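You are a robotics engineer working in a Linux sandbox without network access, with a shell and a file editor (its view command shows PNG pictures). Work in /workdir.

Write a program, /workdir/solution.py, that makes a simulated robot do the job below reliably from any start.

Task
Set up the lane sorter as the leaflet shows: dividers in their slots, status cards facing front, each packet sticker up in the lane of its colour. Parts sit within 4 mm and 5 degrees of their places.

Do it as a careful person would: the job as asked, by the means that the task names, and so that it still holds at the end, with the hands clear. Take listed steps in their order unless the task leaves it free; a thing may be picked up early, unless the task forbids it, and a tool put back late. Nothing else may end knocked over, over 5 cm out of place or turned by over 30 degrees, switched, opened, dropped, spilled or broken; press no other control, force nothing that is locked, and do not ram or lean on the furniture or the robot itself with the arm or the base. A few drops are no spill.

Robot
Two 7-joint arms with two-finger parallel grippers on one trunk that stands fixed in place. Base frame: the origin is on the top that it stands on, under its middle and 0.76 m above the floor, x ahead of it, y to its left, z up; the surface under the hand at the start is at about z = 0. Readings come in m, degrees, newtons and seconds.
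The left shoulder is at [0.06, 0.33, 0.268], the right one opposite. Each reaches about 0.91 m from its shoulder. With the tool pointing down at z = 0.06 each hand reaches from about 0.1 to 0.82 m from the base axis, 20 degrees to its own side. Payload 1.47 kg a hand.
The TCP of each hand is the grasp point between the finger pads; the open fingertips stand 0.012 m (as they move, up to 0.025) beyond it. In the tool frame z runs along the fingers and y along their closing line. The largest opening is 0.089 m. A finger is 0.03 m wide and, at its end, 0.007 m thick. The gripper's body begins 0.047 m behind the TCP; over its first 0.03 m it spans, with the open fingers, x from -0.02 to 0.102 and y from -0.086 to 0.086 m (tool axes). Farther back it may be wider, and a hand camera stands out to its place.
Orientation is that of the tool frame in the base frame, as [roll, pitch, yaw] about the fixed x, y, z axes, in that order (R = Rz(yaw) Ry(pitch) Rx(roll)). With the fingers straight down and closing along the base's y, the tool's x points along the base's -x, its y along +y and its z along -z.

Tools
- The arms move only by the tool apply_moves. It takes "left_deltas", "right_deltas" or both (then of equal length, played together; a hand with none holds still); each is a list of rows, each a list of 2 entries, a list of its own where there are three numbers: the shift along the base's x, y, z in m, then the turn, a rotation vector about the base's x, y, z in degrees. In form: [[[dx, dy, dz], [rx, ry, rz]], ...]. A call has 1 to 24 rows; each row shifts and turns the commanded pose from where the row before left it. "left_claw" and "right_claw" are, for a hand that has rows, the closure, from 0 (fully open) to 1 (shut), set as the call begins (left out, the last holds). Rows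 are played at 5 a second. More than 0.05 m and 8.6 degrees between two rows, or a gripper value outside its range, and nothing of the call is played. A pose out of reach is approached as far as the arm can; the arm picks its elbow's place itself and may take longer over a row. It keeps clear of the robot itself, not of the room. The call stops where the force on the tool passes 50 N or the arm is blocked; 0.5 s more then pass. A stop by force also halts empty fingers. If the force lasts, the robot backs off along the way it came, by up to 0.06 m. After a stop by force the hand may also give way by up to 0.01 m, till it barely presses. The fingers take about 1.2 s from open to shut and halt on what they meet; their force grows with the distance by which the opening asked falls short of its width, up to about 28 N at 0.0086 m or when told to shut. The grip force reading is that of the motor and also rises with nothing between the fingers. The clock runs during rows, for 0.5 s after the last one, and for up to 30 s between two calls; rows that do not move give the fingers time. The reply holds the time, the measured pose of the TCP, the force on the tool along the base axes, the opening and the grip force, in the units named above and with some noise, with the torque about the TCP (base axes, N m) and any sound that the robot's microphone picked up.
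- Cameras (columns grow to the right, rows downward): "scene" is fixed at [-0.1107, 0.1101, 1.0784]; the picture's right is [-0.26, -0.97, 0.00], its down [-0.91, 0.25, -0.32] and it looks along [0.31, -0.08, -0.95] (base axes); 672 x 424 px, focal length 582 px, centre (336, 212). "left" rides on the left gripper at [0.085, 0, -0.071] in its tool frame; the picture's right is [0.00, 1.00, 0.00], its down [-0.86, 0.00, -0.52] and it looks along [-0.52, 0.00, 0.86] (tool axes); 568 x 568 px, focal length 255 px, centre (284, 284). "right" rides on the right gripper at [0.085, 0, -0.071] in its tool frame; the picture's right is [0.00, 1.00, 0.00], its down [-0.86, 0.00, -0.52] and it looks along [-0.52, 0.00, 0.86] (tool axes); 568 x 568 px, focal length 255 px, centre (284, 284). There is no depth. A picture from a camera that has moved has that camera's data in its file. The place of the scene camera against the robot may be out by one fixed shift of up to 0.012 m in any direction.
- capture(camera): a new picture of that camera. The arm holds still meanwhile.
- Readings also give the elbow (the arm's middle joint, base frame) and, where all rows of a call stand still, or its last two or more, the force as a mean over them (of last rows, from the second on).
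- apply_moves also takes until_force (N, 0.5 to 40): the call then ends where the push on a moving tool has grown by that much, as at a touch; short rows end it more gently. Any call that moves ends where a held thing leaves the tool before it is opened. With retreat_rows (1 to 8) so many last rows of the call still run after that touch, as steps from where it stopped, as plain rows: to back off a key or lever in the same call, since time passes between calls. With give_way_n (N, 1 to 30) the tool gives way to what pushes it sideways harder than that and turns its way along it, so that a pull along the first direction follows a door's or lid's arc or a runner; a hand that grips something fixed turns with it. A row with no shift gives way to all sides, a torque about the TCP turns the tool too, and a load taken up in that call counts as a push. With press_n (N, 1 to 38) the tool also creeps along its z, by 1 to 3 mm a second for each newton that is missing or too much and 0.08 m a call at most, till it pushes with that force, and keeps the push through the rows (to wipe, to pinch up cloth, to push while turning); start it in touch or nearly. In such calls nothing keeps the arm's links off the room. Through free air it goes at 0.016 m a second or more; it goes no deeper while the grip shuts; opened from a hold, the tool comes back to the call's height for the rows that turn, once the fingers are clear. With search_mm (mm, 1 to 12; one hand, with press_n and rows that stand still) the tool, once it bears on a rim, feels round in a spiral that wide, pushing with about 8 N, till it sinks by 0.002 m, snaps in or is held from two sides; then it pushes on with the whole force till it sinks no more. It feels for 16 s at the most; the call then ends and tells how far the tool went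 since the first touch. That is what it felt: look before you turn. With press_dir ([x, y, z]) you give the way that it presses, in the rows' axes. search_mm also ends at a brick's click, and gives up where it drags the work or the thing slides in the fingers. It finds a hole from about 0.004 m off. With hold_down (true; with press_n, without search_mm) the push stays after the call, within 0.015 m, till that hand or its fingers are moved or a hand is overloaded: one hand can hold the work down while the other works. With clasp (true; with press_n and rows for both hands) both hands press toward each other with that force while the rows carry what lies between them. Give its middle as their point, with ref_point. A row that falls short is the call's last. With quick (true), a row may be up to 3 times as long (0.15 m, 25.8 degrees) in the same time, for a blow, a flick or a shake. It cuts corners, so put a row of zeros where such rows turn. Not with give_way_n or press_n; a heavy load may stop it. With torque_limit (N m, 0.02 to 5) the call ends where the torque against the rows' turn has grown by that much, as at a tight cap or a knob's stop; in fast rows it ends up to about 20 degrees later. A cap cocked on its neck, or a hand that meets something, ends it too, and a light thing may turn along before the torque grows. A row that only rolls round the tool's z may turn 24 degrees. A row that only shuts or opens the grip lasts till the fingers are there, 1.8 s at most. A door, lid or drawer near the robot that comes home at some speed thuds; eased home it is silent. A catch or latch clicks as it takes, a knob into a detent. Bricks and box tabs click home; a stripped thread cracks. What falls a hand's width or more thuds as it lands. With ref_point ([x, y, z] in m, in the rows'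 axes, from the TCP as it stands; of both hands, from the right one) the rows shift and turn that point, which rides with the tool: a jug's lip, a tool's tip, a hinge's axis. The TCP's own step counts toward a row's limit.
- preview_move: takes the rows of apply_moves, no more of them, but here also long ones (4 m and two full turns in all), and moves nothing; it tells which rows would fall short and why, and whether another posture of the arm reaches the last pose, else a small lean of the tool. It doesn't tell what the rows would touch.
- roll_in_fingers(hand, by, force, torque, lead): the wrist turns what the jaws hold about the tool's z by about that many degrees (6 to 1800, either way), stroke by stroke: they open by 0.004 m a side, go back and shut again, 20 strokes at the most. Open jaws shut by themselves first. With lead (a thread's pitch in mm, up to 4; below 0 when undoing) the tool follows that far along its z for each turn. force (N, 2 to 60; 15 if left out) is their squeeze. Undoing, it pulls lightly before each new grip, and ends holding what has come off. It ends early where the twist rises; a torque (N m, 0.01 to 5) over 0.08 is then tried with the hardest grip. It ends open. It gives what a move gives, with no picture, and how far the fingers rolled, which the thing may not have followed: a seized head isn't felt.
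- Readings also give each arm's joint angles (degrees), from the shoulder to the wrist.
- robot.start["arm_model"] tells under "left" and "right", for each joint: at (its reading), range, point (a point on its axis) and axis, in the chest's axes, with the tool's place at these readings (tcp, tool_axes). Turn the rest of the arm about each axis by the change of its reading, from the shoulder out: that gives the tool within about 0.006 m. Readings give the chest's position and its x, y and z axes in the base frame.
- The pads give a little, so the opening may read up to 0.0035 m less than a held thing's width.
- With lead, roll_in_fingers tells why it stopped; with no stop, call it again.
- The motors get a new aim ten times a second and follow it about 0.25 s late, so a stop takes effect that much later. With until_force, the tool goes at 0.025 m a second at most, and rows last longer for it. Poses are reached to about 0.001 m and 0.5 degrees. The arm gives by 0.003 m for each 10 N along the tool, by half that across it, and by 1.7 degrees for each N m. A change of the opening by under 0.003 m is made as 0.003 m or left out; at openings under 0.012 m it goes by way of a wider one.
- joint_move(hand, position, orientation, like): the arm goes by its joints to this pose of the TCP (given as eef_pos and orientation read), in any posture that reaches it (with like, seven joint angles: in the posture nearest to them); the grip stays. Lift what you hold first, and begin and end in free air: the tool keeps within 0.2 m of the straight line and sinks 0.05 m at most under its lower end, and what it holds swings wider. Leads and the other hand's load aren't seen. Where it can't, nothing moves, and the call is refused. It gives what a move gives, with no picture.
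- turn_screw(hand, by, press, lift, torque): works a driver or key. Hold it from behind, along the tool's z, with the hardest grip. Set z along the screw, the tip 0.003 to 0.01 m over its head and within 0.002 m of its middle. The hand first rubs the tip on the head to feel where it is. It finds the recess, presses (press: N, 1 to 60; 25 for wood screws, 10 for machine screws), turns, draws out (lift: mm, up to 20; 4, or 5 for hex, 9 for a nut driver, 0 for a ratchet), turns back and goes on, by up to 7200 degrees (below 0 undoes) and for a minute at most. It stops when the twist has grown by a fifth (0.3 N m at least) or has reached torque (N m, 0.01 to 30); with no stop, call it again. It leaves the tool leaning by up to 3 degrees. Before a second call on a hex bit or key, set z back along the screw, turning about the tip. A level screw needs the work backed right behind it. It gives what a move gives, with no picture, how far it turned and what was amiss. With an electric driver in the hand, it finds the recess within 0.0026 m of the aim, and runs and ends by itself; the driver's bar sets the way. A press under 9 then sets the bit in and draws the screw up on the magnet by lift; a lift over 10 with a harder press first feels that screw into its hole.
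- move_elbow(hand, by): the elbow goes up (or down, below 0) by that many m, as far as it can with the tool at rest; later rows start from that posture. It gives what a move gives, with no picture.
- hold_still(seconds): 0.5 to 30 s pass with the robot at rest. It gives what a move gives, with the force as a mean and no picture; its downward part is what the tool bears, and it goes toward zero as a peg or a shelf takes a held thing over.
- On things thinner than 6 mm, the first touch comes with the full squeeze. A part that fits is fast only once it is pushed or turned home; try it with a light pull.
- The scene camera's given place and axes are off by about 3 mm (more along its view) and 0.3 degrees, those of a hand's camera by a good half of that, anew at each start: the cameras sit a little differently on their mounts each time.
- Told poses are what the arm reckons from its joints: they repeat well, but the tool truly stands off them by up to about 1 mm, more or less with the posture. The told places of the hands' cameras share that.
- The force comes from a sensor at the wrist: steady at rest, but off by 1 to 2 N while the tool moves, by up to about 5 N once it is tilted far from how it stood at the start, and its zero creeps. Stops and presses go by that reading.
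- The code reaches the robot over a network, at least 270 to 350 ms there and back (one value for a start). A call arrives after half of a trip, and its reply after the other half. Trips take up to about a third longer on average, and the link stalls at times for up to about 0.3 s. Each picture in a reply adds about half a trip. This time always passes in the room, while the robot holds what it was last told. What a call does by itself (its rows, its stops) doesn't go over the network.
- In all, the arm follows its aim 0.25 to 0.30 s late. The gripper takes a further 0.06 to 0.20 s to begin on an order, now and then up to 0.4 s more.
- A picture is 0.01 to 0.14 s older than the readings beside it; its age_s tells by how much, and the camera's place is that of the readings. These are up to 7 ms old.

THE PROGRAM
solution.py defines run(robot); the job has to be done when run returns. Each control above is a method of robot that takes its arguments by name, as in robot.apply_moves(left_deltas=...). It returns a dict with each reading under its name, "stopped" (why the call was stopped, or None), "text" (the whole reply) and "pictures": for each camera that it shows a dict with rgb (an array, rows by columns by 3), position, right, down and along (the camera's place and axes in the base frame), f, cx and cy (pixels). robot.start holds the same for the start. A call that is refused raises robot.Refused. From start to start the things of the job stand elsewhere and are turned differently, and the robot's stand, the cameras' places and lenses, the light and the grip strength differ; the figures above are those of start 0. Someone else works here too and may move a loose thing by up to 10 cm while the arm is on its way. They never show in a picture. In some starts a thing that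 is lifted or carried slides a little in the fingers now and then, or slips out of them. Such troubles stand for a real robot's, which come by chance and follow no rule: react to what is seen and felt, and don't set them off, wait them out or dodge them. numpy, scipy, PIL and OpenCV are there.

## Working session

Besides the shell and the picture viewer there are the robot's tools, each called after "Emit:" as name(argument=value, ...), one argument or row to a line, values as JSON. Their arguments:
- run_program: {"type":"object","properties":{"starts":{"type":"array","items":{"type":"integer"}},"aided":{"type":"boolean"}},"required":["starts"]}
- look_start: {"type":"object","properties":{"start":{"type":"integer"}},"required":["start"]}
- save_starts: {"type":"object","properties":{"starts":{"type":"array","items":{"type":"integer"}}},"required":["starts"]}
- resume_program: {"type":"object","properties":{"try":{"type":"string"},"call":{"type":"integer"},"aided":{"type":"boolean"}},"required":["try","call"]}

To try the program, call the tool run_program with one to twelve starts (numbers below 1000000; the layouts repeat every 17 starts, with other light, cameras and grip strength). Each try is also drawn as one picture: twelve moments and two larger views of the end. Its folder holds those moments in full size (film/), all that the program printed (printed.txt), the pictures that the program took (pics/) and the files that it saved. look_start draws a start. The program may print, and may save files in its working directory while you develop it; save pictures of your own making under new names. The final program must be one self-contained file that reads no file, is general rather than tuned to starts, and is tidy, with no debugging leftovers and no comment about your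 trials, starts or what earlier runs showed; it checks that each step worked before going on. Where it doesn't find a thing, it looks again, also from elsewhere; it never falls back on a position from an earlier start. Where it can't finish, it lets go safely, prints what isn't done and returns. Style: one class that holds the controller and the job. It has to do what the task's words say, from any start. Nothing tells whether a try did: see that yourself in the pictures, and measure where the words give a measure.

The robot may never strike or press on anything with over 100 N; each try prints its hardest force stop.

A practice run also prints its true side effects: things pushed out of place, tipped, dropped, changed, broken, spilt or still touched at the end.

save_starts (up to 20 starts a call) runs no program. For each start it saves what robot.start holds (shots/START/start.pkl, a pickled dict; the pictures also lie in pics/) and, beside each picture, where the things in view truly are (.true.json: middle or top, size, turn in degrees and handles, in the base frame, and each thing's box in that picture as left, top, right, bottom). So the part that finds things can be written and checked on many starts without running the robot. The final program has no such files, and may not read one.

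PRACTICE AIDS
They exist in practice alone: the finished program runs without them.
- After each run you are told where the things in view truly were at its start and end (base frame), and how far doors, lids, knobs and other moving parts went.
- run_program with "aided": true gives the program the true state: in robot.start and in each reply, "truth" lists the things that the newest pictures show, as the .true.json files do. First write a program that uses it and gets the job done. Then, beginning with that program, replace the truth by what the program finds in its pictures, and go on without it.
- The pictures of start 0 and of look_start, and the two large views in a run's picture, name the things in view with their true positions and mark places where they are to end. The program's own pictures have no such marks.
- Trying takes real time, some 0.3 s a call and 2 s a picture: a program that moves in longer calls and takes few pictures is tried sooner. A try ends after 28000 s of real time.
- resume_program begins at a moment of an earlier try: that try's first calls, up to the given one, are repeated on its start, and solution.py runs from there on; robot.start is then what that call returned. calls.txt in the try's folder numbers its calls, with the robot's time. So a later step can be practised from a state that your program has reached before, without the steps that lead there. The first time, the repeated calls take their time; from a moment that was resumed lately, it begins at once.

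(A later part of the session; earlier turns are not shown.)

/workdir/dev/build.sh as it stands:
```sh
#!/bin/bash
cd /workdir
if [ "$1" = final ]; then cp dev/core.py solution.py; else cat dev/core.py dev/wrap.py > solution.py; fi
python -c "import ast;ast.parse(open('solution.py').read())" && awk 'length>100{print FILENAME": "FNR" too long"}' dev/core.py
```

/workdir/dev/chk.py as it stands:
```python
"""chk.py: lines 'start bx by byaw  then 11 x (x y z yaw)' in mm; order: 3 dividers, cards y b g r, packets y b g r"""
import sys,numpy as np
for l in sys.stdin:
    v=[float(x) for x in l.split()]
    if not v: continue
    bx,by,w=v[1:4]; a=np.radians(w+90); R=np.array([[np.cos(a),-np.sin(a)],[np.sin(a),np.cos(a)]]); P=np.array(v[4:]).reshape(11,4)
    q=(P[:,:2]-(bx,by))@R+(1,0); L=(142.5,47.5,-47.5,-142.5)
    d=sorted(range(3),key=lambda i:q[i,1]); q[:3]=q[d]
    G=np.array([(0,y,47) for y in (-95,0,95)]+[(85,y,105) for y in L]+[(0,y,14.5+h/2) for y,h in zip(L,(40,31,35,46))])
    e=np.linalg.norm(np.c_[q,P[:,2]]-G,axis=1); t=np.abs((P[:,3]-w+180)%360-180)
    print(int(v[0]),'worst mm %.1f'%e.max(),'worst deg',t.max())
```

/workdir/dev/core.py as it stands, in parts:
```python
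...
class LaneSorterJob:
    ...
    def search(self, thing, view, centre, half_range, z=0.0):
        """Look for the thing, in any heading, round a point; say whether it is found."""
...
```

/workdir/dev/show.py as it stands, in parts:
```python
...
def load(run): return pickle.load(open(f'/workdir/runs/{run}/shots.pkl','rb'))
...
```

```bash
cd /workdir; ls -d runs/0[3-5]* | wc -l; for f in $(grep -l "card: it slipped" runs/0*/printed.txt); do echo "$f: $(grep 'card: it slipped' $f | tr '\n' ' ') => $(tail -1 $f)"; done | cut -c1-200; cat runs/0[3-5]*/printed.txt | grep "slipped" | awk '{print ($2=="divider")?$2:$3}' | sort | uniq -c; for r in 184 181 193 168 187; do grep "go l" runs/058_start$r/log.txt | sed -E 's/off \[[^]]*\]//; s/F \[[^]]*\]//; s/ +/ /g' | python3 -c "
import sys,re
for l in sys.stdin:
    m=re.search(r'ez ([\d.]+) \[ ?(-?\d+) (-?\d+)\]',l)
    if m and int(m[3])>=56 and int(m[2])>0: print($r,l.strip()[:150])
"; done
```

```text
101
runs/014_start31/printed.txt: The blue card: it slipped out of the fingers.  => The lane sorter is set up.
runs/015_start35/printed.txt: The yellow card: it slipped out of the fingers.  => The lane sorter is set up.
runs/017_start62/printed.txt: The red card: it slipped out of the fingers.  => The lane sorter is set up.
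runs/037_start62/printed.txt: The yellow card: it slipped out of the fingers. The blue card: it slipped out of the fingers.  => Stopped the red card will not go to its seat
runs/038_start62/printed.txt: The yellow card: it slipped out of the fingers. The yellow card: it slipped out of the fingers. The blue card: it slipped out of the fingers. The green card: it slipped o
runs/039_start62/printed.txt: The yellow card: it slipped out of the fingers. The blue card: it slipped out of the fingers.  => Stopped the blue card will not go to its seat
runs/040_start62/printed.txt: The yellow card: it slipped out of the fingers. The blue card: it slipped out of the fingers.  => Stopped the blue card will not go to its seat
runs/044_start101/printed.txt: The blue card: it slipped out of the fingers.  => The lane sorter is set up.
runs/044_start102/printed.txt: The red card: it slipped out of the fingers.  => The lane sorter is set up.
runs/044_start105/printed.txt: The red card: it slipped out of the fingers.  => The lane sorter is set up.
runs/052_start112/printed.txt: The red card: it slipped out of the fingers.  => The lane sorter is set up.
runs/054_start168/printed.txt: The blue card: it slipped out of the fingers.  => The lane sorter is set up.
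runs/055_start153/printed.txt: The red card: it slipped out of the fingers.  => The lane sorter is set up.
runs/055_start159/printed.txt: The blue card: it slipped out of the fingers.  => Not done: blue card, green card, red card, red packet, yellow packet, green packet, blue packet
runs/057_start189/printed.txt: The yellow card: it slipped out of the fingers. The red card: it slipped out of the fingers.  => The lane sorter is set up.
runs/057_start190/printed.txt: The red card: it slipped out of the fingers.  => The lane sorter is set up.
runs/058_start167/printed.txt: The yellow card: it slipped out of the fingers.  => Not done: yellow card
     22 card:
     35 divider
     29 packet:
184 [47 77s] go l [321. 307. 340. 20. 0. 0.] gap 88.8 q [ 82 -67 -37 130 -36 108 -107] ez 0.42 [ 5 58]
184 [259 366s] go l [215. 241. 220. 269. -0. 0.] gap 2.0 q [ 76 -78 -30 161 -29 94 156] ez 0.37 [ 1 60]
184 [260 368s] go l [260. 241. 220. 269. -0. 0.] gap 2.0 q [ 77 -72 -38 157 -35 90 153] ez 0.40 [ 3 59]
181 [255 327s] go l [214. 240. 220. 270. 0. -0.] gap 2.0 q [ 74 -77 -29 161 -28 93 155] ez 0.38 [ 1 60]
181 [256 328s] go l [260. 240. 220. 270. 0. -0.] gap 2.0 q [ 76 -70 -36 157 -34 89 152] ez 0.41 [ 2 58]
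193 [283 384s] go l [215. 243. 220. 90. -0. 0.] gap 2.0 q [ 74 -77 -29 162 -28 94 -24] ez 0.38 [ 1 60]
193 [284 385s] go l [260. 243. 220. 90. -0. 0.] gap 2.0 q [ 76 -71 -37 157 -34 90 -28] ez 0.40 [ 2 59]
168 [170 261s] go l [152. 107. 114. 119. 18. -7.] gap 64.8 q [113 -75 -48 179 -67 71 57] ez 0.38 [20 56]
168 [173 265s] go l [260. 108. 220. 119. 18. -7.] gap 64.8 q [114 -81 -46 159 -62 86 39] ez 0.35 [20 57]
168 [184 289s] go l [339. 72. 340. 0. -0. -45.] gap 82.8 q [ 87 -62 -48 147 -16 47 -128] ez 0.44 [ 8 57]
```

View /workdir/runs/058_start167/film.png

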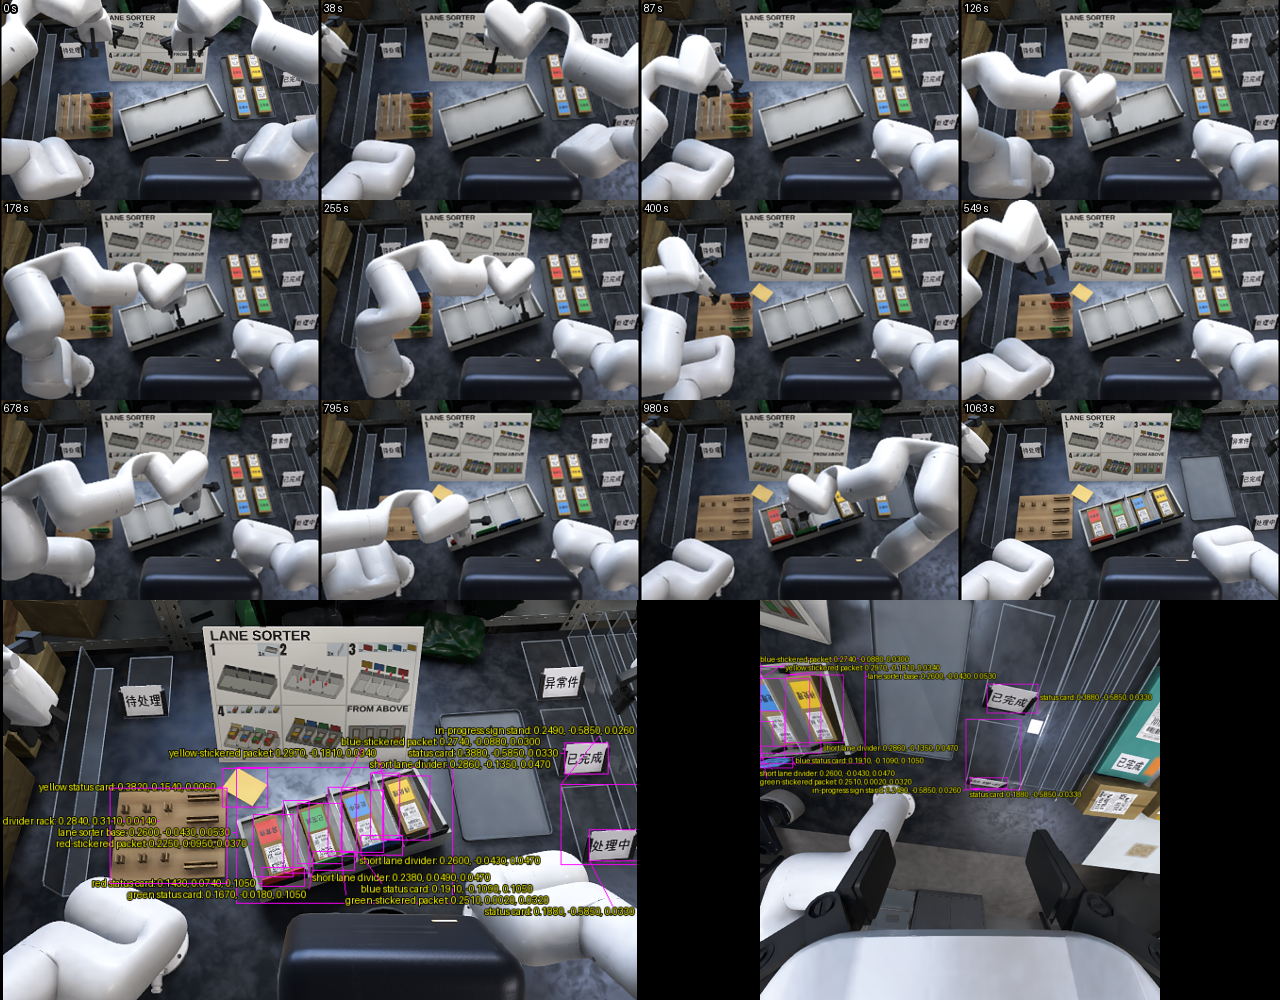

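```bash
cd /workdir; grep -n "fallen #\|way \|take_up" runs/058_start167/log.txt | cut -c1-200 | head; grep -n "fallen #" runs/055_start159/log.txt | cut -c1-200 | head -3; python - <<'E'
import pickle,numpy as np,cv2
for r,n in (('058_start167','yellow status card'),('055_start159','blue status card')):
    S=pickle.load(open(f'runs/{r}/shots.pkl','rb')); last=None; best=(0,0)
    for i,s in enumerate(S):
        for t in s[4] or []:
            if t['name']==n:
                v=(t['centre'],t.get('size'),t.get('yaw'))
                if v!=last: print(r,i,{k:x for k,x in t.items() if k!='name'})
                last=v
                b=t.get('box')
                if b and t['centre'][2]<0.02: best=max(best,((b[2]-b[0])*(b[3]-b[1]),i))
    print(best); cv2.imwrite(f'/workdir/view/flat_{r}.png',S[best[1]][2]['rgb'][:,:,::-1])
a=[cv2.imread(f'/workdir/view/flat_{r}.png') for r in ('058_start167','055_start159')]
cv2.imwrite('/workdir/view/flat2.png',np.hstack(a))
E
```

```text
267:[230 344s]      fallen #37 0.66 [-168.4 -161.3    9.4] [-142.7   -6.7   90. ] err [-3.4 -0.5 -0.5]
300:[242 370s]      fallen #40 0.51 [-168.  -161.4   11.8] [-142.1   -4.   -90. ] err [ 5.8 -0.1  1.1]
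301:[242 370s]   > take_up left yellow card
302:[242 370s]      way 0 None
303:[242 370s]     ! take_up it cannot be taken by its faces
391:[277 428s]      fallen #48 0.68 [-168.3 -161.1   10.5] [-143.    -8.8  -86. ] err [ 4.6 -0.8  1.1]
424:[289 456s]      fallen #51 0.51 [-168.  -161.4   11.6] [-142.2   -6.6  -84.6] err [ 5.5 -0.4  2. ]
425:[289 456s]   > take_up left yellow card
426:[289 456s]      way 0 None
427:[289 456s]     ! take_up it cannot be taken by its faces
275:[246 328s]      fallen #42 0.51 [141.2  -4.   12. ] [ 85.1   0.  -84.4] err [10.9  2.3  1.2]
308:[258 355s]      fallen #45 0.43 [144.1  -7.2  13.6] [ 85.1  -0.  -75.1] err [12.8 -1.   0.7]
392:[292 412s]      fallen #53 0.52 [141.2  -3.9  12.3] [ 85.5  -0.  -82.6] err [11.1  2.2  1.7]
058_start167 0 {'centre': [0.265, 0.242, 0.039], 'size': [0.078, 0.002, 0.06], 'yaw': -90.0, 'tilt': 0, 'foot_top_z': [0.009, 0.069]}
058_start167 32 {'centre': [0.386, 0.155, 0.006], 'size': [0.078, 0.002, 0.06], 'yaw': -128.0, 'tilt': 86, 'foot_top_z': [0.0, 0.012]}
058_start167 81 {'centre': [0.383, 0.155, 0.006], 'size': [0.078, 0.002, 0.06], 'yaw': -125.0, 'tilt': 87, 'foot_top_z': [0.0, 0.012]}
058_start167 93 {'centre': [0.382, 0.154, 0.006], 'size': [0.078, 0.002, 0.06], 'yaw': -124.0, 'tilt': 87, 'foot_top_z': [0.0, 0.012]}
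(0, 0)
055_start159 0 {'centre': [0.365, 0.242, 0.039], 'size': [0.078, 0.002, 0.06], 'yaw': -90.0, 'tilt': 0, 'foot_top_z': [0.009, 0.069]}
055_start159 31 {'centre': [0.364, 0.242, 0.039], 'size': [0.078, 0.002, 0.06], 'yaw': -90.0, 'tilt': 0, 'foot_top_z': [0.009, 0.069]}
055_start159 37 {'centre': [0.35, -0.044, 0.001], 'size': [0.078, 0.002, 0.06], 'yaw': -89.0, 'tilt': 90, 'foot_top_z': [0.0, 0.002]}
(0, 0)
```

View /workdir/view/flat2.png

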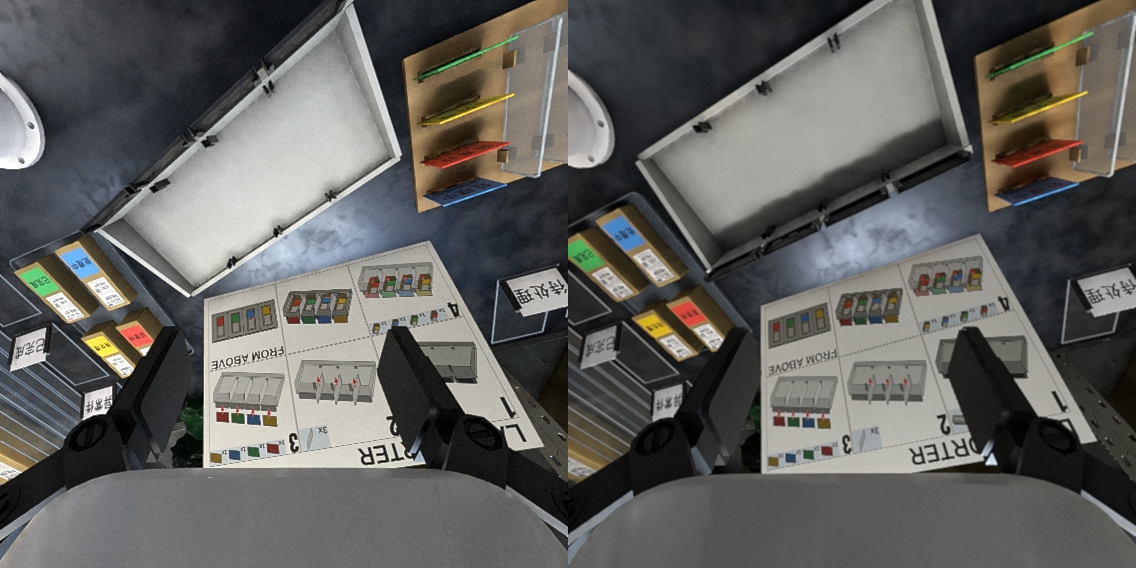

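```bash
cd /workdir; cp dev/core.py dev/core_v12.py; dev/build.sh final; python -m pyflakes solution.py 2>&1 | head; grep -n "open(\|pickle\|truth" solution.py; tail -5 solution.py; rm -f runs/05[0-5]*/shots.pkl; df -h /workdir | tail -1
```

```text
python3.13: No module named pyflakes
        self.park(self.other(hand))


def run(robot):
    LaneSorterJob(robot).run()
/dev/vda        252G  8.8G   73G  11% /
```

Emit:
run_program(
  starts=[200,201,202,203,204,205,206,207,208,209,210,211],
)

```text
start 200: the program ran to its end; ended at 818 s after 634 calls; force stops 0; side effects: none; picture: runs/059_start200/film.png
truly, at the start (base frame, m): lane sorter base middle [0.199, 0.01, 0.053], turned 99.0 degrees; short lane divider middle [0.34, 0.455, 0.042], turned -90.0 degrees; short lane divider middle [0.34, 0.41, 0.042], turned -90.0 degrees; short lane divider middle [0.34, 0.365, 0.042], turned -90.0 degrees; yellow status card middle [0.315, 0.292, 0.039], turned -90.0 degrees; blue status card middle [0.415, 0.292, 0.039], turned -90.0 degrees; green status card middle [0.265, 0.292, 0.039], turned -90.0 degrees; red status card middle [0.365, 0.292, 0.039], turned -90.0 degrees; yellow-stickered packet middle [0.442, -0.385, 0.024], turned -91.0 degrees; blue-stickered packet middle [0.287, -0.298, 0.02], turned -91.0 degrees; green-stickered packet middle [0.286, -0.384, 0.022], turned -91.0 degrees; red-stickered packet middle [0.443, -0.299, 0.027], turned -91.0 degrees; lane sorter leaflet middle [0.513, 0.001, 0.133], turned -101.0 degrees; left end divider middle [0.495, 0.544, 0.045], turned -91.0 degrees; divider rack middle [0.34, 0.36, 0.014], turned -90.0 degrees; status card middle [0.652, 0.428, 0.033], turned -91.0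 degrees
truly, at the end (base frame, m): lane sorter base middle [0.199, 0.01, 0.053], turned 99.0 degrees; short lane divider middle [0.215, -0.083, 0.047], turned 99.0 degrees; short lane divider middle [0.199, 0.01, 0.047], turned 99.0 degrees; short lane divider middle [0.185, 0.104, 0.047], turned 99.0 degrees; yellow status card middle [0.138, -0.143, 0.105], turned 99.0 degrees; blue status card middle [0.123, -0.049, 0.105], turned 99.0 degrees; green status card middle [0.108, 0.044, 0.105], turned 99.0 degrees; red status card middle [0.094, 0.137, 0.105], turned 99.0 degrees; yellow-stickered packet middle [0.223, -0.131, 0.034], turned 99.0 degrees; blue-stickered packet middle [0.209, -0.036, 0.03], turned 99.0 degrees; green-stickered packet middle [0.193, 0.058, 0.032], turned 99.0 degrees; red-stickered packet middle [0.18, 0.152, 0.037], turned 99.0 degrees; status card middle [0.238, -0.535, 0.033], turned -90.0 degrees; in-progress sign stand middle [0.299, -0.535, 0.026], turned -90.0 degrees; status card middle [0.438, -0.535, 0.033], turned -90.0 degrees; divider rack middle [0.341, 0.36, 0.014], turned -90.0 degrees
Lanes from left to right: yellow, blue, green, red
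The divider 2 did not come to rest in its seat; lifting it again.
The divider 2 did not come to rest in its seat; lifting it again.
The divider 3 did not come to rest in its seat; lifting it again.
The yellow card: the hand did not get where it should.
The yellow card: it slipped out of the fingers.
The yellow card did not come to rest in its seat; lifting it again.
The yellow card did not come to rest in its seat; lifting it again.
The lane sorter is set up.

start 201: the program ran to its end; ended at 1861 s after 1113 calls; force stops 0; side effects: none; picture: runs/059_start201/film.png
truly, at the start (base frame, m): lane sorter base middle [0.26, -0.043, 0.053], turned 104.0 degrees; short lane divider middle [0.29, 0.405, 0.042], turned -90.0 degrees; short lane divider middle [0.29, 0.36, 0.042], turned -90.0 degrees; short lane divider middle [0.29, 0.315, 0.042], turned -90.0 degrees; yellow status card middle [0.265, 0.242, 0.039], turned -90.0 degrees; blue status card middle [0.365, 0.242, 0.039], turned -90.0 degrees; green status card middle [0.215, 0.242, 0.039], turned -90.0 degrees; red status card middle [0.315, 0.242, 0.039], turned -90.0 degrees; yellow-stickered packet middle [0.458, -0.431, 0.024], turned -89.0 degrees; blue-stickered packet middle [0.301, -0.347, 0.02], turned -89.0 degrees; green-stickered packet middle [0.302, -0.433, 0.022], turned -89.0 degrees; red-stickered packet middle [0.457, -0.345, 0.027], turned -89.0 degrees; divider rack middle [0.29, 0.31, 0.014], turned -90.0 degrees; lane sorter leaflet middle [0.529, -0.006, 0.133], turned -94.0 degrees; status card middle [0.602, 0.378, 0.033], turned -91.0 degrees; left end divider middle [0.445, 0.494, 0.045], turned -91.0 degrees
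truly, at the end (base frame, m): lane sorter base middle [0.26, -0.043, 0.053], turned 104.0 degrees; short lane divider middle [0.284, -0.135, 0.047], turned 104.0 degrees; short lane divider middle [0.262, -0.043, 0.047], turned 104.0 degrees; short lane divider middle [0.239, 0.049, 0.047], turned 104.0 degrees; yellow status card middle [0.215, -0.202, 0.105], turned 104.0 degrees; blue status card middle [0.191, -0.11, 0.105], turned 104.0 degrees; green status card middle [0.168, -0.019, 0.105], turned 104.0 degrees; red status card middle [0.144, 0.073, 0.105], turned 104.0 degrees; yellow-stickered packet middle [0.297, -0.181, 0.034], turned 105.0 degrees; blue-stickered packet middle [0.275, -0.088, 0.03], turned 105.0 degrees; green-stickered packet middle [0.25, 0.004, 0.032], turned 105.0 degrees; red-stickered packet middle [0.226, 0.095, 0.037], turned 105.0 degrees; status card middle [0.388, -0.585, 0.033], turned -90.0 degrees; status card middle [0.188, -0.585, 0.033], turned -90.0 degrees; divider rack middle [0.284, 0.311, 0.014], turned -91.0 degrees; in-progress sign stand middle [0.249, -0.585, 0.026], turned -90.0 degrees
Lanes from left to right: yellow, blue, green, red
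The divider 3: it slipped out of the fingers.
The divider 3: it needed more room.
The divider 3: it needed more room.
The divider 3: it needed more room.
The divider 3: it needed more room.
The divider 3: it needed more room.
The divider 3: it needed more room.
The divider 3: it needed more room.
The divider 3: it needed more room.
The divider 3: it needed more room.
The divider 3: it needed more room.
The divider 3 did not come to rest in its seat; lifting it again.
The lane sorter is set up.

start 202: the program ran to its end; ended at 947 s after 696 calls; force stops 0; side effects: none; picture: runs/059_start202/film.png
truly, at the start (base frame, m): lane sorter base middle [0.224, 0.056, 0.053], turned -109.0 degrees; short lane divider middle [0.322, 0.504, 0.042], turned -89.0 degrees; short lane divider middle [0.323, 0.459, 0.042], turned -89.0 degrees; short lane divider middle [0.323, 0.414, 0.042], turned -89.0 degrees; yellow status card middle [0.299, 0.341, 0.039], turned -89.0 degrees; blue status card middle [0.399, 0.342, 0.039], turned -89.0 degrees; green status card middle [0.249, 0.34, 0.039], turned -89.0 degrees; red status card middle [0.349, 0.341, 0.039], turned -89.0 degrees; yellow-stickered packet middle [0.39, -0.34, 0.024], turned -95.0 degrees; blue-stickered packet middle [0.242, -0.242, 0.02], turned -95.0 degrees; green-stickered packet middle [0.235, -0.327, 0.022], turned -95.0 degrees; red-stickered packet middle [0.397, -0.254, 0.027], turned -95.0 degrees; lane sorter leaflet middle [0.539, 0.055, 0.133], turned -90.0 degrees; divider rack middle [0.323, 0.409, 0.014], turned -89.0 degrees; left end divider middle [0.495, 0.594, 0.045], turned -91.0 degrees; status card middle [0.652, 0.478, 0.033], turned -91.0 degrees
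truly, at the end (base frame, m): lane sorter base middle [0.224, 0.055, 0.053], turned -109.0 degrees; short lane divider middle [0.254, 0.145, 0.047], turned -109.0 degrees; short lane divider middle [0.223, 0.056, 0.047], turned -109.0 degrees; short lane divider middle [0.192, -0.034, 0.047], turned -109.0 degrees; yellow status card middle [0.351, 0.163, 0.105], turned -109.0 degrees; green status card middle [0.289, -0.016, 0.105], turned -109.0 degrees; red status card middle [0.258, -0.106, 0.105], turned -109.0 degrees; yellow-stickered packet middle [0.271, 0.19, 0.034], turned -109.0 degrees; blue-stickered packet middle [0.24, 0.1, 0.03], turned -109.0 degrees; green-stickered packet middle [0.208, 0.011, 0.032], turned -109.0 degrees; red-stickered packet middle [0.177, -0.079, 0.037], turned -109.0 degrees; status card middle [0.238, -0.485, 0.033], turned -90.0 degrees; in-progress sign stand middle [0.299, -0.485, 0.026], turned -90.0 degrees; status card middle [0.438, -0.485, 0.033], turned -90.0 degrees; divider rack middle [0.325, 0.409, 0.014], turned -89.0 degrees; packet tray middle [0.316, -0.291, 0.007], turned -95.0 degrees
Lanes from left to right: yellow, blue, green, red
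The divider 1: it slipped out of the fingers.
The divider 1: the grip missed.
The divider 1: it needed more room.
The yellow card did not come to rest in its seat; lifting it again.
The yellow packet: it slipped out of the fingers.
The lane sorter is set up.

start 203: the program ran to its end; ended at 652 s after 478 calls; force stops 0; side effects: none; picture: runs/059_start203/film.png
truly, at the start (base frame, m): lane sorter base middle [0.223, 0.013, 0.053], turned -67.0 degrees; short lane divider middle [0.34, 0.455, 0.042], turned -90.0 degrees; short lane divider middle [0.34, 0.41, 0.042], turned -90.0 degrees; short lane divider middle [0.34, 0.365, 0.042], turned -90.0 degrees; yellow status card middle [0.315, 0.292, 0.039], turned -90.0 degrees; blue status card middle [0.415, 0.292, 0.039], turned -90.0 degrees; green status card middle [0.265, 0.292, 0.039], turned -90.0 degrees; red status card middle [0.365, 0.292, 0.039], turned -90.0 degrees; yellow-stickered packet middle [0.465, -0.386, 0.024], turned -92.0 degrees; blue-stickered packet middle [0.313, -0.294, 0.02], turned -92.0 degrees; green-stickered packet middle [0.309, -0.38, 0.022], turned -92.0 degrees; red-stickered packet middle [0.468, -0.3, 0.027], turned -92.0 degrees; lane sorter leaflet middle [0.576, 0.007, 0.133], turned -83.0 degrees; divider rack middle [0.34, 0.36, 0.014], turned -90.0 degrees; left end divider middle [0.495, 0.544, 0.045], turned -91.0 degrees; status card middle [0.652, 0.428, 0.033], turned -91.0 degrees
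truly, at the end (base frame, m): lane sorter base middle [0.223, 0.013, 0.053], turned -67.0 degrees; short lane divider middle [0.186, 0.101, 0.047], turned -67.0 degrees; short lane divider middle [0.222, 0.013, 0.047], turned -67.0 degrees; short lane divider middle [0.259, -0.074, 0.047], turned -67.0 degrees; yellow status card middle [0.245, 0.177, 0.105], turned -67.0 degrees; blue status card middle [0.282, 0.091, 0.105], turned -67.0 degrees; green status card middle [0.319, 0.003, 0.105], turned -67.0 degrees; red status card middle [0.356, -0.085, 0.105], turned -67.0 degrees; yellow-stickered packet middle [0.166, 0.145, 0.034], turned -67.0 degrees; blue-stickered packet middle [0.203, 0.057, 0.03], turned -67.0 degrees; green-stickered packet middle [0.241, -0.031, 0.032], turned -67.0 degrees; red-stickered packet middle [0.277, -0.118, 0.037], turned -67.0 degrees; status card middle [0.238, -0.535, 0.033], turned -90.0 degrees; in-progress sign stand middle [0.299, -0.535, 0.026], turned -90.0 degrees; status card middle [0.438, -0.535, 0.033], turned -90.0 degrees; divider rack middle [0.34, 0.36, 0.014], turned -90.0 degrees
Lanes from left to right: yellow, blue, green, red
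The lane sorter is set up.

start 204: the program ran to its end; ended at 669 s after 493 calls; force stops 0; side effects: none; picture: runs/059_start204/film.png
truly, at the start (base frame, m): lane sorter base middle [0.199, -0.021, 0.053], turned -92.0 degrees; short lane divider middle [0.301, 0.411, 0.042], turned -90.0 degrees; short lane divider middle [0.3, 0.366, 0.042], turned -90.0 degrees; short lane divider middle [0.3, 0.321, 0.042], turned -90.0 degrees; yellow status card middle [0.275, 0.248, 0.039], turned -90.0 degrees; blue status card middle [0.375, 0.247, 0.039], turned -90.0 degrees; green status card middle [0.225, 0.248, 0.039], turned -90.0 degrees; red status card middle [0.325, 0.247, 0.039], turned -90.0 degrees; yellow-stickered packet middle [0.404, -0.418, 0.024], turned -83.0 degrees; blue-stickered packet middle [0.238, -0.353, 0.02], turned -83.0 degrees; green-stickered packet middle [0.249, -0.438, 0.022], turned -83.0 degrees; red-stickered packet middle [0.393, -0.333, 0.027], turned -83.0 degrees; lane sorter leaflet middle [0.504, -0.038, 0.133], turned -92.0 degrees; divider rack middle [0.3, 0.316, 0.014], turned -90.0 degrees; status card middle [0.602, 0.378, 0.033], turned -91.0 degrees; left end divider middle [0.445, 0.494, 0.045], turned -91.0 degrees
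truly, at the end (base frame, m): lane sorter base middle [0.199, -0.021, 0.053], turned -92.0 degrees; short lane divider middle [0.202, 0.074, 0.047], turned -92.0 degrees; short lane divider middle [0.199, -0.022, 0.047], turned -92.0 degrees; short lane divider middle [0.195, -0.117, 0.047], turned -92.0 degrees; yellow status card middle [0.288, 0.119, 0.105], turned -92.0 degrees; blue status card middle [0.284, 0.024, 0.105], turned -92.0 degrees; green status card middle [0.282, -0.071, 0.105], turned -92.0 degrees; red status card middle [0.279, -0.166, 0.105], turned -92.0 degrees; yellow-stickered packet middle [0.202, 0.121, 0.034], turned -92.0 degrees; blue-stickered packet middle [0.199, 0.027, 0.03], turned -92.0 degrees; green-stickered packet middle [0.197, -0.069, 0.032], turned -92.0 degrees; red-stickered packet middle [0.194, -0.164, 0.037], turned -92.0 degrees; status card middle [0.388, -0.585, 0.033], turned -90.0 degrees; status card middle [0.188, -0.585, 0.033], turned -90.0 degrees; left end divider middle [0.445, 0.494, 0.045], turned -91.0 degrees; packet tray middle [0.321, -0.386, 0.007], turned -83.0 degrees
Lanes from left to right: yellow, blue, green, red
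The lane sorter is set up.

start 205: the program ran to its end; ended at 619 s after 485 calls; force stops 0; side effects: none; picture: runs/059_start205/film.png
truly, at the start (base frame, m): lane sorter base middle [0.241, -0.033, 0.053], turned -101.0 degrees; short lane divider middle [0.257, 0.411, 0.042], turned -89.0 degrees; short lane divider middle [0.258, 0.366, 0.042], turned -89.0 degrees; short lane divider middle [0.258, 0.321, 0.042], turned -89.0 degrees; yellow status card middle [0.234, 0.248, 0.039], turned -89.0 degrees; blue status card middle [0.334, 0.249, 0.039], turned -89.0 degrees; green status card middle [0.184, 0.248, 0.039], turned -89.0 degrees; red status card middle [0.284, 0.249, 0.039], turned -89.0 degrees; yellow-stickered packet middle [0.403, -0.432, 0.024], turned -91.0 degrees; blue-stickered packet middle [0.249, -0.342, 0.02], turned -91.0 degrees; green-stickered packet middle [0.247, -0.428, 0.022], turned -91.0 degrees; red-stickered packet middle [0.405, -0.346, 0.027], turned -91.0 degrees; lane sorter leaflet middle [0.513, -0.041, 0.133], turned -93.0 degrees; divider rack middle [0.258, 0.316, 0.014], turned -89.0 degrees; status card middle [0.602, 0.378, 0.033], turned -91.0 degrees; left end divider middle [0.445, 0.494, 0.045], turned -91.0 degrees
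truly, at the end (base frame, m): lane sorter base middle [0.241, -0.033, 0.053], turned -101.0 degrees; short lane divider middle [0.259, 0.06, 0.047], turned -101.0 degrees; short lane divider middle [0.24, -0.033, 0.047], turned -101.0 degrees; short lane divider middle [0.223, -0.126, 0.047], turned -101.0 degrees; yellow status card middle [0.351, 0.09, 0.105], turned -101.0 degrees; blue status card middle [0.333, -0.002, 0.105], turned -101.0 degrees; green status card middle [0.315, -0.096, 0.105], turned -101.0 degrees; red status card middle [0.297, -0.189, 0.105], turned -101.0 degrees; yellow-stickered packet middle [0.268, 0.107, 0.034], turned -101.0 degrees; blue-stickered packet middle [0.249, 0.014, 0.03], turned -101.0 degrees; green-stickered packet middle [0.231, -0.079, 0.032], turned -101.0 degrees; red-stickered packet middle [0.212, -0.172, 0.037], turned -101.0 degrees; status card middle [0.388, -0.585, 0.033], turned -90.0 degrees; status card middle [0.188, -0.585, 0.033], turned -90.0 degrees; left end divider middle [0.445, 0.494, 0.045], turned -91.0 degrees; packet tray middle [0.326, -0.387, 0.007], turned -91.0 degrees
Lanes from left to right: yellow, blue, green, red
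The lane sorter is set up.

start 206: the program ran to its end; ended at 796 s after 553 calls; force stops 0; side effects: none; picture: runs/059_start206/film.png
truly, at the start (base frame, m): lane sorter base middle [0.278, -0.149, 0.053], turned -83.0 degrees; short lane divider middle [0.273, 0.308, 0.042], turned -91.0 degrees; short lane divider middle [0.273, 0.263, 0.042], turned -91.0 degrees; short lane divider middle [0.272, 0.218, 0.042], turned -91.0 degrees; yellow status card middle [0.246, 0.145, 0.039], turned -91.0 degrees; blue status card middle [0.346, 0.144, 0.039], turned -91.0 degrees; green status card middle [0.196, 0.146, 0.039], turned -91.0 degrees; red status card middle [0.296, 0.144, 0.039], turned -91.0 degrees; yellow-stickered packet middle [0.457, -0.522, 0.024], turned -87.0 degrees; blue-stickered packet middle [0.297, -0.444, 0.02], turned -87.0 degrees; green-stickered packet middle [0.301, -0.53, 0.022], turned -87.0 degrees; red-stickered packet middle [0.452, -0.436, 0.027], turned -87.0 degrees; packet tray middle [0.377, -0.483, 0.007], turned -87.0 degrees; lane sorter leaflet middle [0.526, -0.121, 0.133], turned -95.0 degrees; divider rack middle [0.272, 0.213, 0.014], turned -91.0 degrees; status card middle [0.388, -0.685, 0.033], turned -90.0 degrees
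truly, at the end (base frame, m): lane sorter base middle [0.278, -0.149, 0.053], turned -83.0 degrees; short lane divider middle [0.265, -0.055, 0.047], turned -83.0 degrees; short lane divider middle [0.277, -0.149, 0.047], turned -83.0 degrees; short lane divider middle [0.289, -0.243, 0.047], turned -83.0 degrees; yellow status card middle [0.344, 0.004, 0.105], turned -83.0 degrees; blue status card middle [0.355, -0.091, 0.105], turned -83.0 degrees; green status card middle [0.367, -0.185, 0.105], turned -83.0 degrees; red status card middle [0.379, -0.279, 0.105], turned -83.0 degrees; yellow-stickered packet middle [0.259, -0.007, 0.034], turned -83.0 degrees; blue-stickered packet middle [0.271, -0.103, 0.03], turned -83.0 degrees; green-stickered packet middle [0.282, -0.196, 0.032], turned -83.0 degrees; red-stickered packet middle [0.295, -0.291, 0.037], turned -83.0 degrees; status card middle [0.388, -0.685, 0.033], turned -90.0 degrees; status card middle [0.188, -0.685, 0.033], turned -90.0 degrees; divider rack middle [0.272, 0.213, 0.014], turned -91.0 degrees; in-progress sign stand middle [0.249, -0.685, 0.026], turned -90.0 degrees
Lanes from left to right: yellow, blue, green, red
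The divider 3: it slipped out of the fingers.
The green card: it slipped out of the fingers.
The lane sorter is set up.

start 207: the program ran to its end; ended at 602 s after 463 calls; force stops 0; side effects: none; picture: runs/059_start207/film.png
truly, at the start (base frame, m): lane sorter base middle [0.314, 0.071, 0.053], turned -85.0 degrees; short lane divider middle [0.34, 0.505, 0.042], turned -90.0 degrees; short lane divider middle [0.34, 0.46, 0.042], turned -90.0 degrees; short lane divider middle [0.34, 0.415, 0.042], turned -90.0 degrees; yellow status card middle [0.315, 0.342, 0.039], turned -90.0 degrees; blue status card middle [0.415, 0.342, 0.039], turned -90.0 degrees; green status card middle [0.265, 0.342, 0.039], turned -90.0 degrees; red status card middle [0.365, 0.342, 0.039], turned -90.0 degrees; yellow-stickered packet middle [0.462, -0.339, 0.024], turned -97.0 degrees; blue-stickered packet middle [0.318, -0.235, 0.02], turned -97.0 degrees; green-stickered packet middle [0.308, -0.321, 0.022], turned -97.0 degrees; red-stickered packet middle [0.473, -0.254, 0.027], turned -97.0 degrees; lane sorter leaflet middle [0.549, 0.065, 0.133], turned -88.0 degrees; divider rack middle [0.34, 0.41, 0.014], turned -90.0 degrees; left end divider middle [0.495, 0.594, 0.045], turned -91.0 degrees; status card middle [0.652, 0.478, 0.033], turned -91.0 degrees
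truly, at the end (base frame, m): lane sorter base middle [0.314, 0.071, 0.053], turned -85.0 degrees; short lane divider middle [0.306, 0.165, 0.047], turned -85.0 degrees; short lane divider middle [0.314, 0.071, 0.047], turned -85.0 degrees; short lane divider middle [0.322, -0.024, 0.047], turned -85.0 degrees; yellow status card middle [0.386, 0.221, 0.105], turned -85.0 degrees; blue status card middle [0.394, 0.126, 0.105], turned -85.0 degrees; green status card middle [0.403, 0.031, 0.105], turned -85.0 degrees; red status card middle [0.411, -0.064, 0.105], turned -85.0 degrees; yellow-stickered packet middle [0.301, 0.213, 0.034], turned -85.0 degrees; blue-stickered packet middle [0.31, 0.118, 0.03], turned -85.0 degrees; green-stickered packet middle [0.318, 0.024, 0.032], turned -85.0 degrees; red-stickered packet middle [0.325, -0.071, 0.037], turned -85.0 degrees; status card middle [0.238, -0.485, 0.033], turned -90.0 degrees; in-progress sign stand middle [0.299, -0.485, 0.026], turned -90.0 degrees; status card middle [0.438, -0.485, 0.033], turned -90.0 degrees; divider rack middle [0.34, 0.41, 0.014], turned -90.0 degrees
Lanes from left to right: yellow, blue, green, red
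The lane sorter is set up.

start 208: the program ran to its end; ended at 666 s after 501 calls; force stops 0; side effects: none; picture: runs/059_start208/film.png
truly, at the start (base frame, m): lane sorter base middle [0.259, -0.1, 0.053], turned -81.0 degrees; short lane divider middle [0.381, 0.358, 0.042], turned -91.0 degrees; short lane divider middle [0.38, 0.313, 0.042], turned -91.0 degrees; short lane divider middle [0.38, 0.268, 0.042], turned -91.0 degrees; yellow status card middle [0.353, 0.196, 0.039], turned -91.0 degrees; blue status card middle [0.453, 0.194, 0.039], turned -91.0 degrees; green status card middle [0.303, 0.196, 0.039], turned -91.0 degrees; red status card middle [0.403, 0.195, 0.039], turned -91.0 degrees; yellow-stickered packet middle [0.484, -0.472, 0.024], turned -90.0 degrees; blue-stickered packet middle [0.329, -0.385, 0.02], turned -90.0 degrees; green-stickered packet middle [0.328, -0.471, 0.022], turned -90.0 degrees; red-stickered packet middle [0.485, -0.386, 0.027], turned -90.0 degrees; divider rack middle [0.38, 0.263, 0.014], turned -91.0 degrees; lane sorter leaflet middle [0.571, -0.093, 0.133], turned -92.0 degrees; status card middle [0.652, 0.328, 0.033], turned -91.0 degrees; packet tray middle [0.407, -0.428, 0.007], turned -90.0 degrees
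truly, at the end (base frame, m): lane sorter base middle [0.259, -0.1, 0.053], turned -81.0 degrees; short lane divider middle [0.243, -0.006, 0.047], turned -81.0 degrees; short lane divider middle [0.258, -0.1, 0.047], turned -81.0 degrees; short lane divider middle [0.272, -0.194, 0.047], turned -81.0 degrees; yellow status card middle [0.32, 0.054, 0.105], turned -81.0 degrees; blue status card middle [0.335, -0.04, 0.105], turned -81.0 degrees; green status card middle [0.349, -0.133, 0.105], turned -81.0 degrees; red status card middle [0.363, -0.228, 0.105], turned -81.0 degrees; yellow-stickered packet middle [0.235, 0.041, 0.034], turned -81.0 degrees; blue-stickered packet middle [0.251, -0.054, 0.03], turned -82.0 degrees; green-stickered packet middle [0.265, -0.148, 0.032], turned -81.0 degrees; red-stickered packet middle [0.279, -0.241, 0.037], turned -82.0 degrees; status card middle [0.238, -0.635, 0.033], turned -90.0 degrees; in-progress sign stand middle [0.299, -0.635, 0.026], turned -90.0 degrees; status card middle [0.438, -0.635, 0.033], turned -90.0 degrees; divider rack middle [0.38, 0.263, 0.014], turned -91.0 degrees
Lanes from left to right: yellow, blue, green, red
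The blue card: it slipped out of the fingers.
The lane sorter is set up.

start 209: the program ran to its end; ended at 650 s after 508 calls; force stops 0; side effects: none; picture: runs/059_start209/film.png
truly, at the start (base frame, m): lane sorter base middle [0.359, 0.014, 0.053], turned -98.0 degrees; short lane divider middle [0.34, 0.455, 0.042], turned -90.0 degrees; short lane divider middle [0.34, 0.41, 0.042], turned -90.0 degrees; short lane divider middle [0.34, 0.365, 0.042], turned -90.0 degrees; yellow status card middle [0.315, 0.292, 0.039], turned -90.0 degrees; blue status card middle [0.415, 0.292, 0.039], turned -90.0 degrees; green status card middle [0.265, 0.292, 0.039], turned -90.0 degrees; red status card middle [0.365, 0.292, 0.039], turned -90.0 degrees; yellow-stickered packet middle [0.465, -0.353, 0.024], turned -90.0 degrees; blue-stickered packet middle [0.309, -0.268, 0.02], turned -90.0 degrees; green-stickered packet middle [0.309, -0.354, 0.022], turned -90.0 degrees; red-stickered packet middle [0.465, -0.267, 0.027], turned -90.0 degrees; lane sorter leaflet middle [0.598, 0.031, 0.133], turned -90.0 degrees; divider rack middle [0.34, 0.36, 0.014], turned -90.0 degrees; packet tray middle [0.387, -0.311, 0.007], turned -90.0 degrees; status card middle [0.652, 0.428, 0.033], turned -91.0 degrees
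truly, at the end (base frame, m): lane sorter base middle [0.359, 0.014, 0.053], turned -98.0 degrees; short lane divider middle [0.371, 0.108, 0.047], turned -98.0 degrees; short lane divider middle [0.358, 0.014, 0.047], turned -98.0 degrees; short lane divider middle [0.345, -0.08, 0.047], turned -98.0 degrees; yellow status card middle [0.461, 0.145, 0.105], turned -97.0 degrees; blue status card middle [0.448, 0.051, 0.105], turned -98.0 degrees; green status card middle [0.435, -0.044, 0.105], turned -98.0 degrees; red status card middle [0.423, -0.138, 0.105], turned -98.0 degrees; yellow-stickered packet middle [0.376, 0.155, 0.034], turned -97.0 degrees; blue-stickered packet middle [0.364, 0.063, 0.03], turned -98.0 degrees; green-stickered packet middle [0.352, -0.032, 0.032], turned -98.0 degrees; red-stickered packet middle [0.338, -0.127, 0.037], turned -98.0 degrees; status card middle [0.238, -0.535, 0.033], turned -90.0 degrees; in-progress sign stand middle [0.299, -0.535, 0.026], turned -90.0 degrees; status card middle [0.438, -0.535, 0.033], turned -90.0 degrees; divider rack middle [0.34, 0.36, 0.014], turned -90.0 degrees
Lanes from left to right: yellow, blue, green, red
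The green card: it slipped out of the fingers.
The blue packet: it does not stand ready for the right hand.
The lane sorter is set up.

start 210: the program ran to its end; ended at 681 s after 494 calls; force stops 0; side effects: none; picture: runs/059_start210/film.png
truly, at the start (base frame, m): lane sorter base middle [0.209, -0.049, 0.053], turned -85.0 degrees; short lane divider middle [0.29, 0.405, 0.042], turned -90.0 degrees; short lane divider middle [0.29, 0.36, 0.042], turned -90.0 degrees; short lane divider middle [0.29, 0.315, 0.042], turned -90.0 degrees; yellow status card middle [0.265, 0.242, 0.039], turned -90.0 degrees; blue status card middle [0.365, 0.242, 0.039], turned -90.0 degrees; green status card middle [0.215, 0.242, 0.039], turned -90.0 degrees; red status card middle [0.315, 0.242, 0.039], turned -90.0 degrees; yellow-stickered packet middle [0.408, -0.428, 0.024], turned -88.0 degrees; blue-stickered packet middle [0.249, -0.349, 0.02], turned -88.0 degrees; green-stickered packet middle [0.252, -0.435, 0.022], turned -88.0 degrees; red-stickered packet middle [0.405, -0.342, 0.027], turned -88.0 degrees; lane sorter leaflet middle [0.522, -0.031, 0.133], turned -89.0 degrees; divider rack middle [0.29, 0.31, 0.014], turned -90.0 degrees; status card middle [0.602, 0.378, 0.033], turned -91.0 degrees; packet tray middle [0.328, -0.388, 0.007], turned -88.0 degrees
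truly, at the end (base frame, m): lane sorter base middle [0.209, -0.049, 0.053], turned -85.0 degrees; short lane divider middle [0.2, 0.045, 0.047], turned -85.0 degrees; short lane divider middle [0.209, -0.049, 0.047], turned -85.0 degrees; short lane divider middle [0.216, -0.144, 0.047], turned -85.0 degrees; yellow status card middle [0.281, 0.1, 0.105], turned -85.0 degrees; blue status card middle [0.289, 0.005, 0.105], turned -85.0 degrees; green status card middle [0.297, -0.089, 0.105], turned -85.0 degrees; red status card middle [0.305, -0.184, 0.105], turned -85.0 degrees; yellow-stickered packet middle [0.196, 0.092, 0.034], turned -85.0 degrees; blue-stickered packet middle [0.204, -0.002, 0.03], turned -86.0 degrees; green-stickered packet middle [0.213, -0.096, 0.032], turned -86.0 degrees; red-stickered packet middle [0.221, -0.191, 0.037], turned -85.0 degrees; status card middle [0.388, -0.585, 0.033], turned -90.0 degrees; status card middle [0.188, -0.585, 0.033], turned -90.0 degrees; divider rack middle [0.291, 0.31, 0.014], turned -90.0 degrees; in-progress sign stand middle [0.249, -0.585, 0.026], turned -90.0 degrees
Lanes from left to right: yellow, blue, green, red
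The lane sorter is set up.

start 211: the program ran to its end; ended at 734 s after 523 calls; force stops 0; side effects: none; picture: runs/059_start211/film.png
truly, at the start (base frame, m): lane sorter base middle [0.364, -0.039, 0.053], turned -95.0 degrees; short lane divider middle [0.34, 0.405, 0.042], turned -90.0 degrees; short lane divider middle [0.34, 0.36, 0.042], turned -90.0 degrees; short lane divider middle [0.34, 0.315, 0.042], turned -90.0 degrees; yellow status card middle [0.315, 0.242, 0.039], turned -90.0 degrees; blue status card middle [0.415, 0.242, 0.039], turned -90.0 degrees; green status card middle [0.265, 0.242, 0.039], turned -90.0 degrees; red status card middle [0.365, 0.242, 0.039], turned -90.0 degrees; yellow-stickered packet middle [0.428, -0.419, 0.024], turned -81.0 degrees; blue-stickered packet middle [0.261, -0.357, 0.02], turned -81.0 degrees; green-stickered packet middle [0.274, -0.442, 0.022], turned -81.0 degrees; red-stickered packet middle [0.415, -0.333, 0.027], turned -81.0 degrees; lane sorter leaflet middle [0.581, -0.03, 0.133], turned -90.0 degrees; divider rack middle [0.34, 0.31, 0.014], turned -90.0 degrees; packet tray middle [0.345, -0.388, 0.007], turned -81.0 degrees; left end divider middle [0.495, 0.494, 0.045], turned -91.0 degrees
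truly, at the end (base frame, m): lane sorter base middle [0.364, -0.039, 0.053], turned -95.0 degrees; short lane divider middle [0.369, 0.057, 0.047], turned -95.0 degrees; short lane divider middle [0.363, -0.038, 0.047], turned -95.0 degrees; short lane divider middle [0.356, -0.133, 0.047], turned -95.0 degrees; yellow status card middle [0.458, 0.097, 0.105], turned -95.0 degrees; blue status card middle [0.452, 0.003, 0.105], turned -95.0 degrees; green status card middle [0.444, -0.092, 0.105], turned -95.0 degrees; red status card middle [0.436, -0.187, 0.105], turned -94.0 degrees; yellow-stickered packet middle [0.372, 0.102, 0.034], turned -95.0 degrees; blue-stickered packet middle [0.367, 0.009, 0.03], turned -94.0 degrees; green-stickered packet middle [0.358, -0.086, 0.032], turned -95.0 degrees; red-stickered packet middle [0.351, -0.181, 0.037], turned -95.0 degrees; status card middle [0.238, -0.585, 0.033], turned -90.0 degrees; in-progress sign stand middle [0.299, -0.585, 0.026], turned -90.0 degrees; status card middle [0.438, -0.585, 0.033], turned -90.0 degrees; divider rack middle [0.34, 0.311, 0.014], turned -90.0 degrees
Lanes from left to right: yellow, blue, green, red
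The red packet: it slipped out of the fingers.
The red packet: it does not stand ready for the right hand.
The fingers met something on their way to the red packet.
The red packet: it does not stand ready for the right hand.
The lane sorter is set up.
```

```bash
cd /workdir; python dev/chk.py <<'E'
200 199 10 99 215 -83 47 99 199 10 47 99 185 104 47 99 138 -143 105 99 123 -49 105 99 108 44 105 99 94 137 105 99 223 -131 34 99 209 -36 30 99 193 58 32 99 180 152 37 99
201 260 -43 104 284 -135 47 104 262 -43 47 104 239 49 47 104 215 -202 105 104 191 -110 105 104 168 -19 105 104 144 73 105 104 297 -181 34 105 275 -88 30 105 250 4 32 105 226 95 37 105
203 223 13 -67 186 101 47 -67 222 13 47 -67 259 -74 47 -67 245 177 105 -67 282 91 105 -67 319 3 105 -67 356 -85 105 -67 166 145 34 -67 203 57 30 -67 241 -31 32 -67 277 -118 37 -67
204 199 -21 -92 202 74 47 -92 199 -22 47 -92 195 -117 47 -92 288 119 105 -92 284 24 105 -92 282 -71 105 -92 279 -166 105 -92 202 121 34 -92 199 27 30 -92 197 -69 32 -92 194 -164 37 -92
205 241 -33 -101 259 60 47 -101 240 -33 47 -101 223 -126 47 -101 351 90 105 -101 333 -2 105 -101 315 -96 105 -101 297 -189 105 -101 268 107 34 -101 249 14 30 -101 231 -79 32 -101 212 -172 37 -101
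206 278 -149 -83 265 -55 47 -83 277 -149 47 -83 289 -243 47 -83 344 4 105 -83 355 -91 105 -83 367 -185 105 -83 379 -279 105 -83 259 -7 34 -83 271 -103 30 -83 282 -196 32 -83 295 -291 37 -83
207 314 71 -85 306 165 47 -85 314 71 47 -85 322 -24 47 -85 386 221 105 -85 394 126 105 -85 403 31 105 -85 411 -64 105 -85 301 213 34 -85 310 118 30 -85 318 24 32 -85 325 -71 37 -85
208 259 -100 -81 243 -6 47 -81 258 -100 47 -81 272 -194 47 -81 320 54 105 -81 335 -40 105 -81 349 -133 105 -81 363 -228 105 -81 235 41 34 -81 251 -54 30 -82 265 -148 32 -81 279 -241 37 -82
209 359 14 -98 371 108 47 -98 358 14 47 -98 345 -80 47 -98 461 145 105 -97 448 51 105 -98 435 -44 105 -98 423 -138 105 -98 376 155 34 -97 364 63 30 -98 352 -32 32 -98 338 -127 37 -98
210 209 -49 -85 200 45 47 -85 209 -49 47 -85 216 -144 47 -85 281 100 105 -85 289 5 105 -85 297 -89 105 -85 305 -184 105 -85 196 92 34 -85 204 -2 30 -86 213 -96 32 -86 221 -191 37 -85
211 364 -39 -95 369 57 47 -95 363 -38 47 -95 356 -133 47 -95 458 97 105 -95 452 3 105 -95 444 -92 105 -95 436 -187 105 -94 372 102 34 -95 367 9 30 -94 358 -86 32 -95 351 -181 37 -95
E
ls runs/059_start202/film runs/059_start202/pics | tail -32
```

```text
200 worst mm 2.6 worst deg 0.0
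201 worst mm 2.7 worst deg 1.0
203 worst mm 1.5 worst deg 0.0
204 worst mm 1.4 worst deg 0.0
205 worst mm 1.2 worst deg 0.0
206 worst mm 1.3 worst deg 0.0
207 worst mm 1.4 worst deg 0.0
208 worst mm 1.4 worst deg 1.0
209 worst mm 1.9 worst deg 1.0
210 worst mm 1.1 worst deg 1.0
211 worst mm 3.6 worst deg 1.0
645_right.json
645_right.png
655_right.json
655_right.png
665_right.json
665_right.png
670_right.json
670_right.png
673_right.json
673_right.png
683_right.json
683_right.png
693_right.json
693_right.png
702_right.json
702_right.png
707_right.json
707_right.png
710_right.json
710_right.png
720_right.json
720_right.png
730_right.json
730_right.png
734_right.json
734_right.png
738_right.json
738_right.png
742_right.json
742_right.png
746_right.json
746_right.png
```

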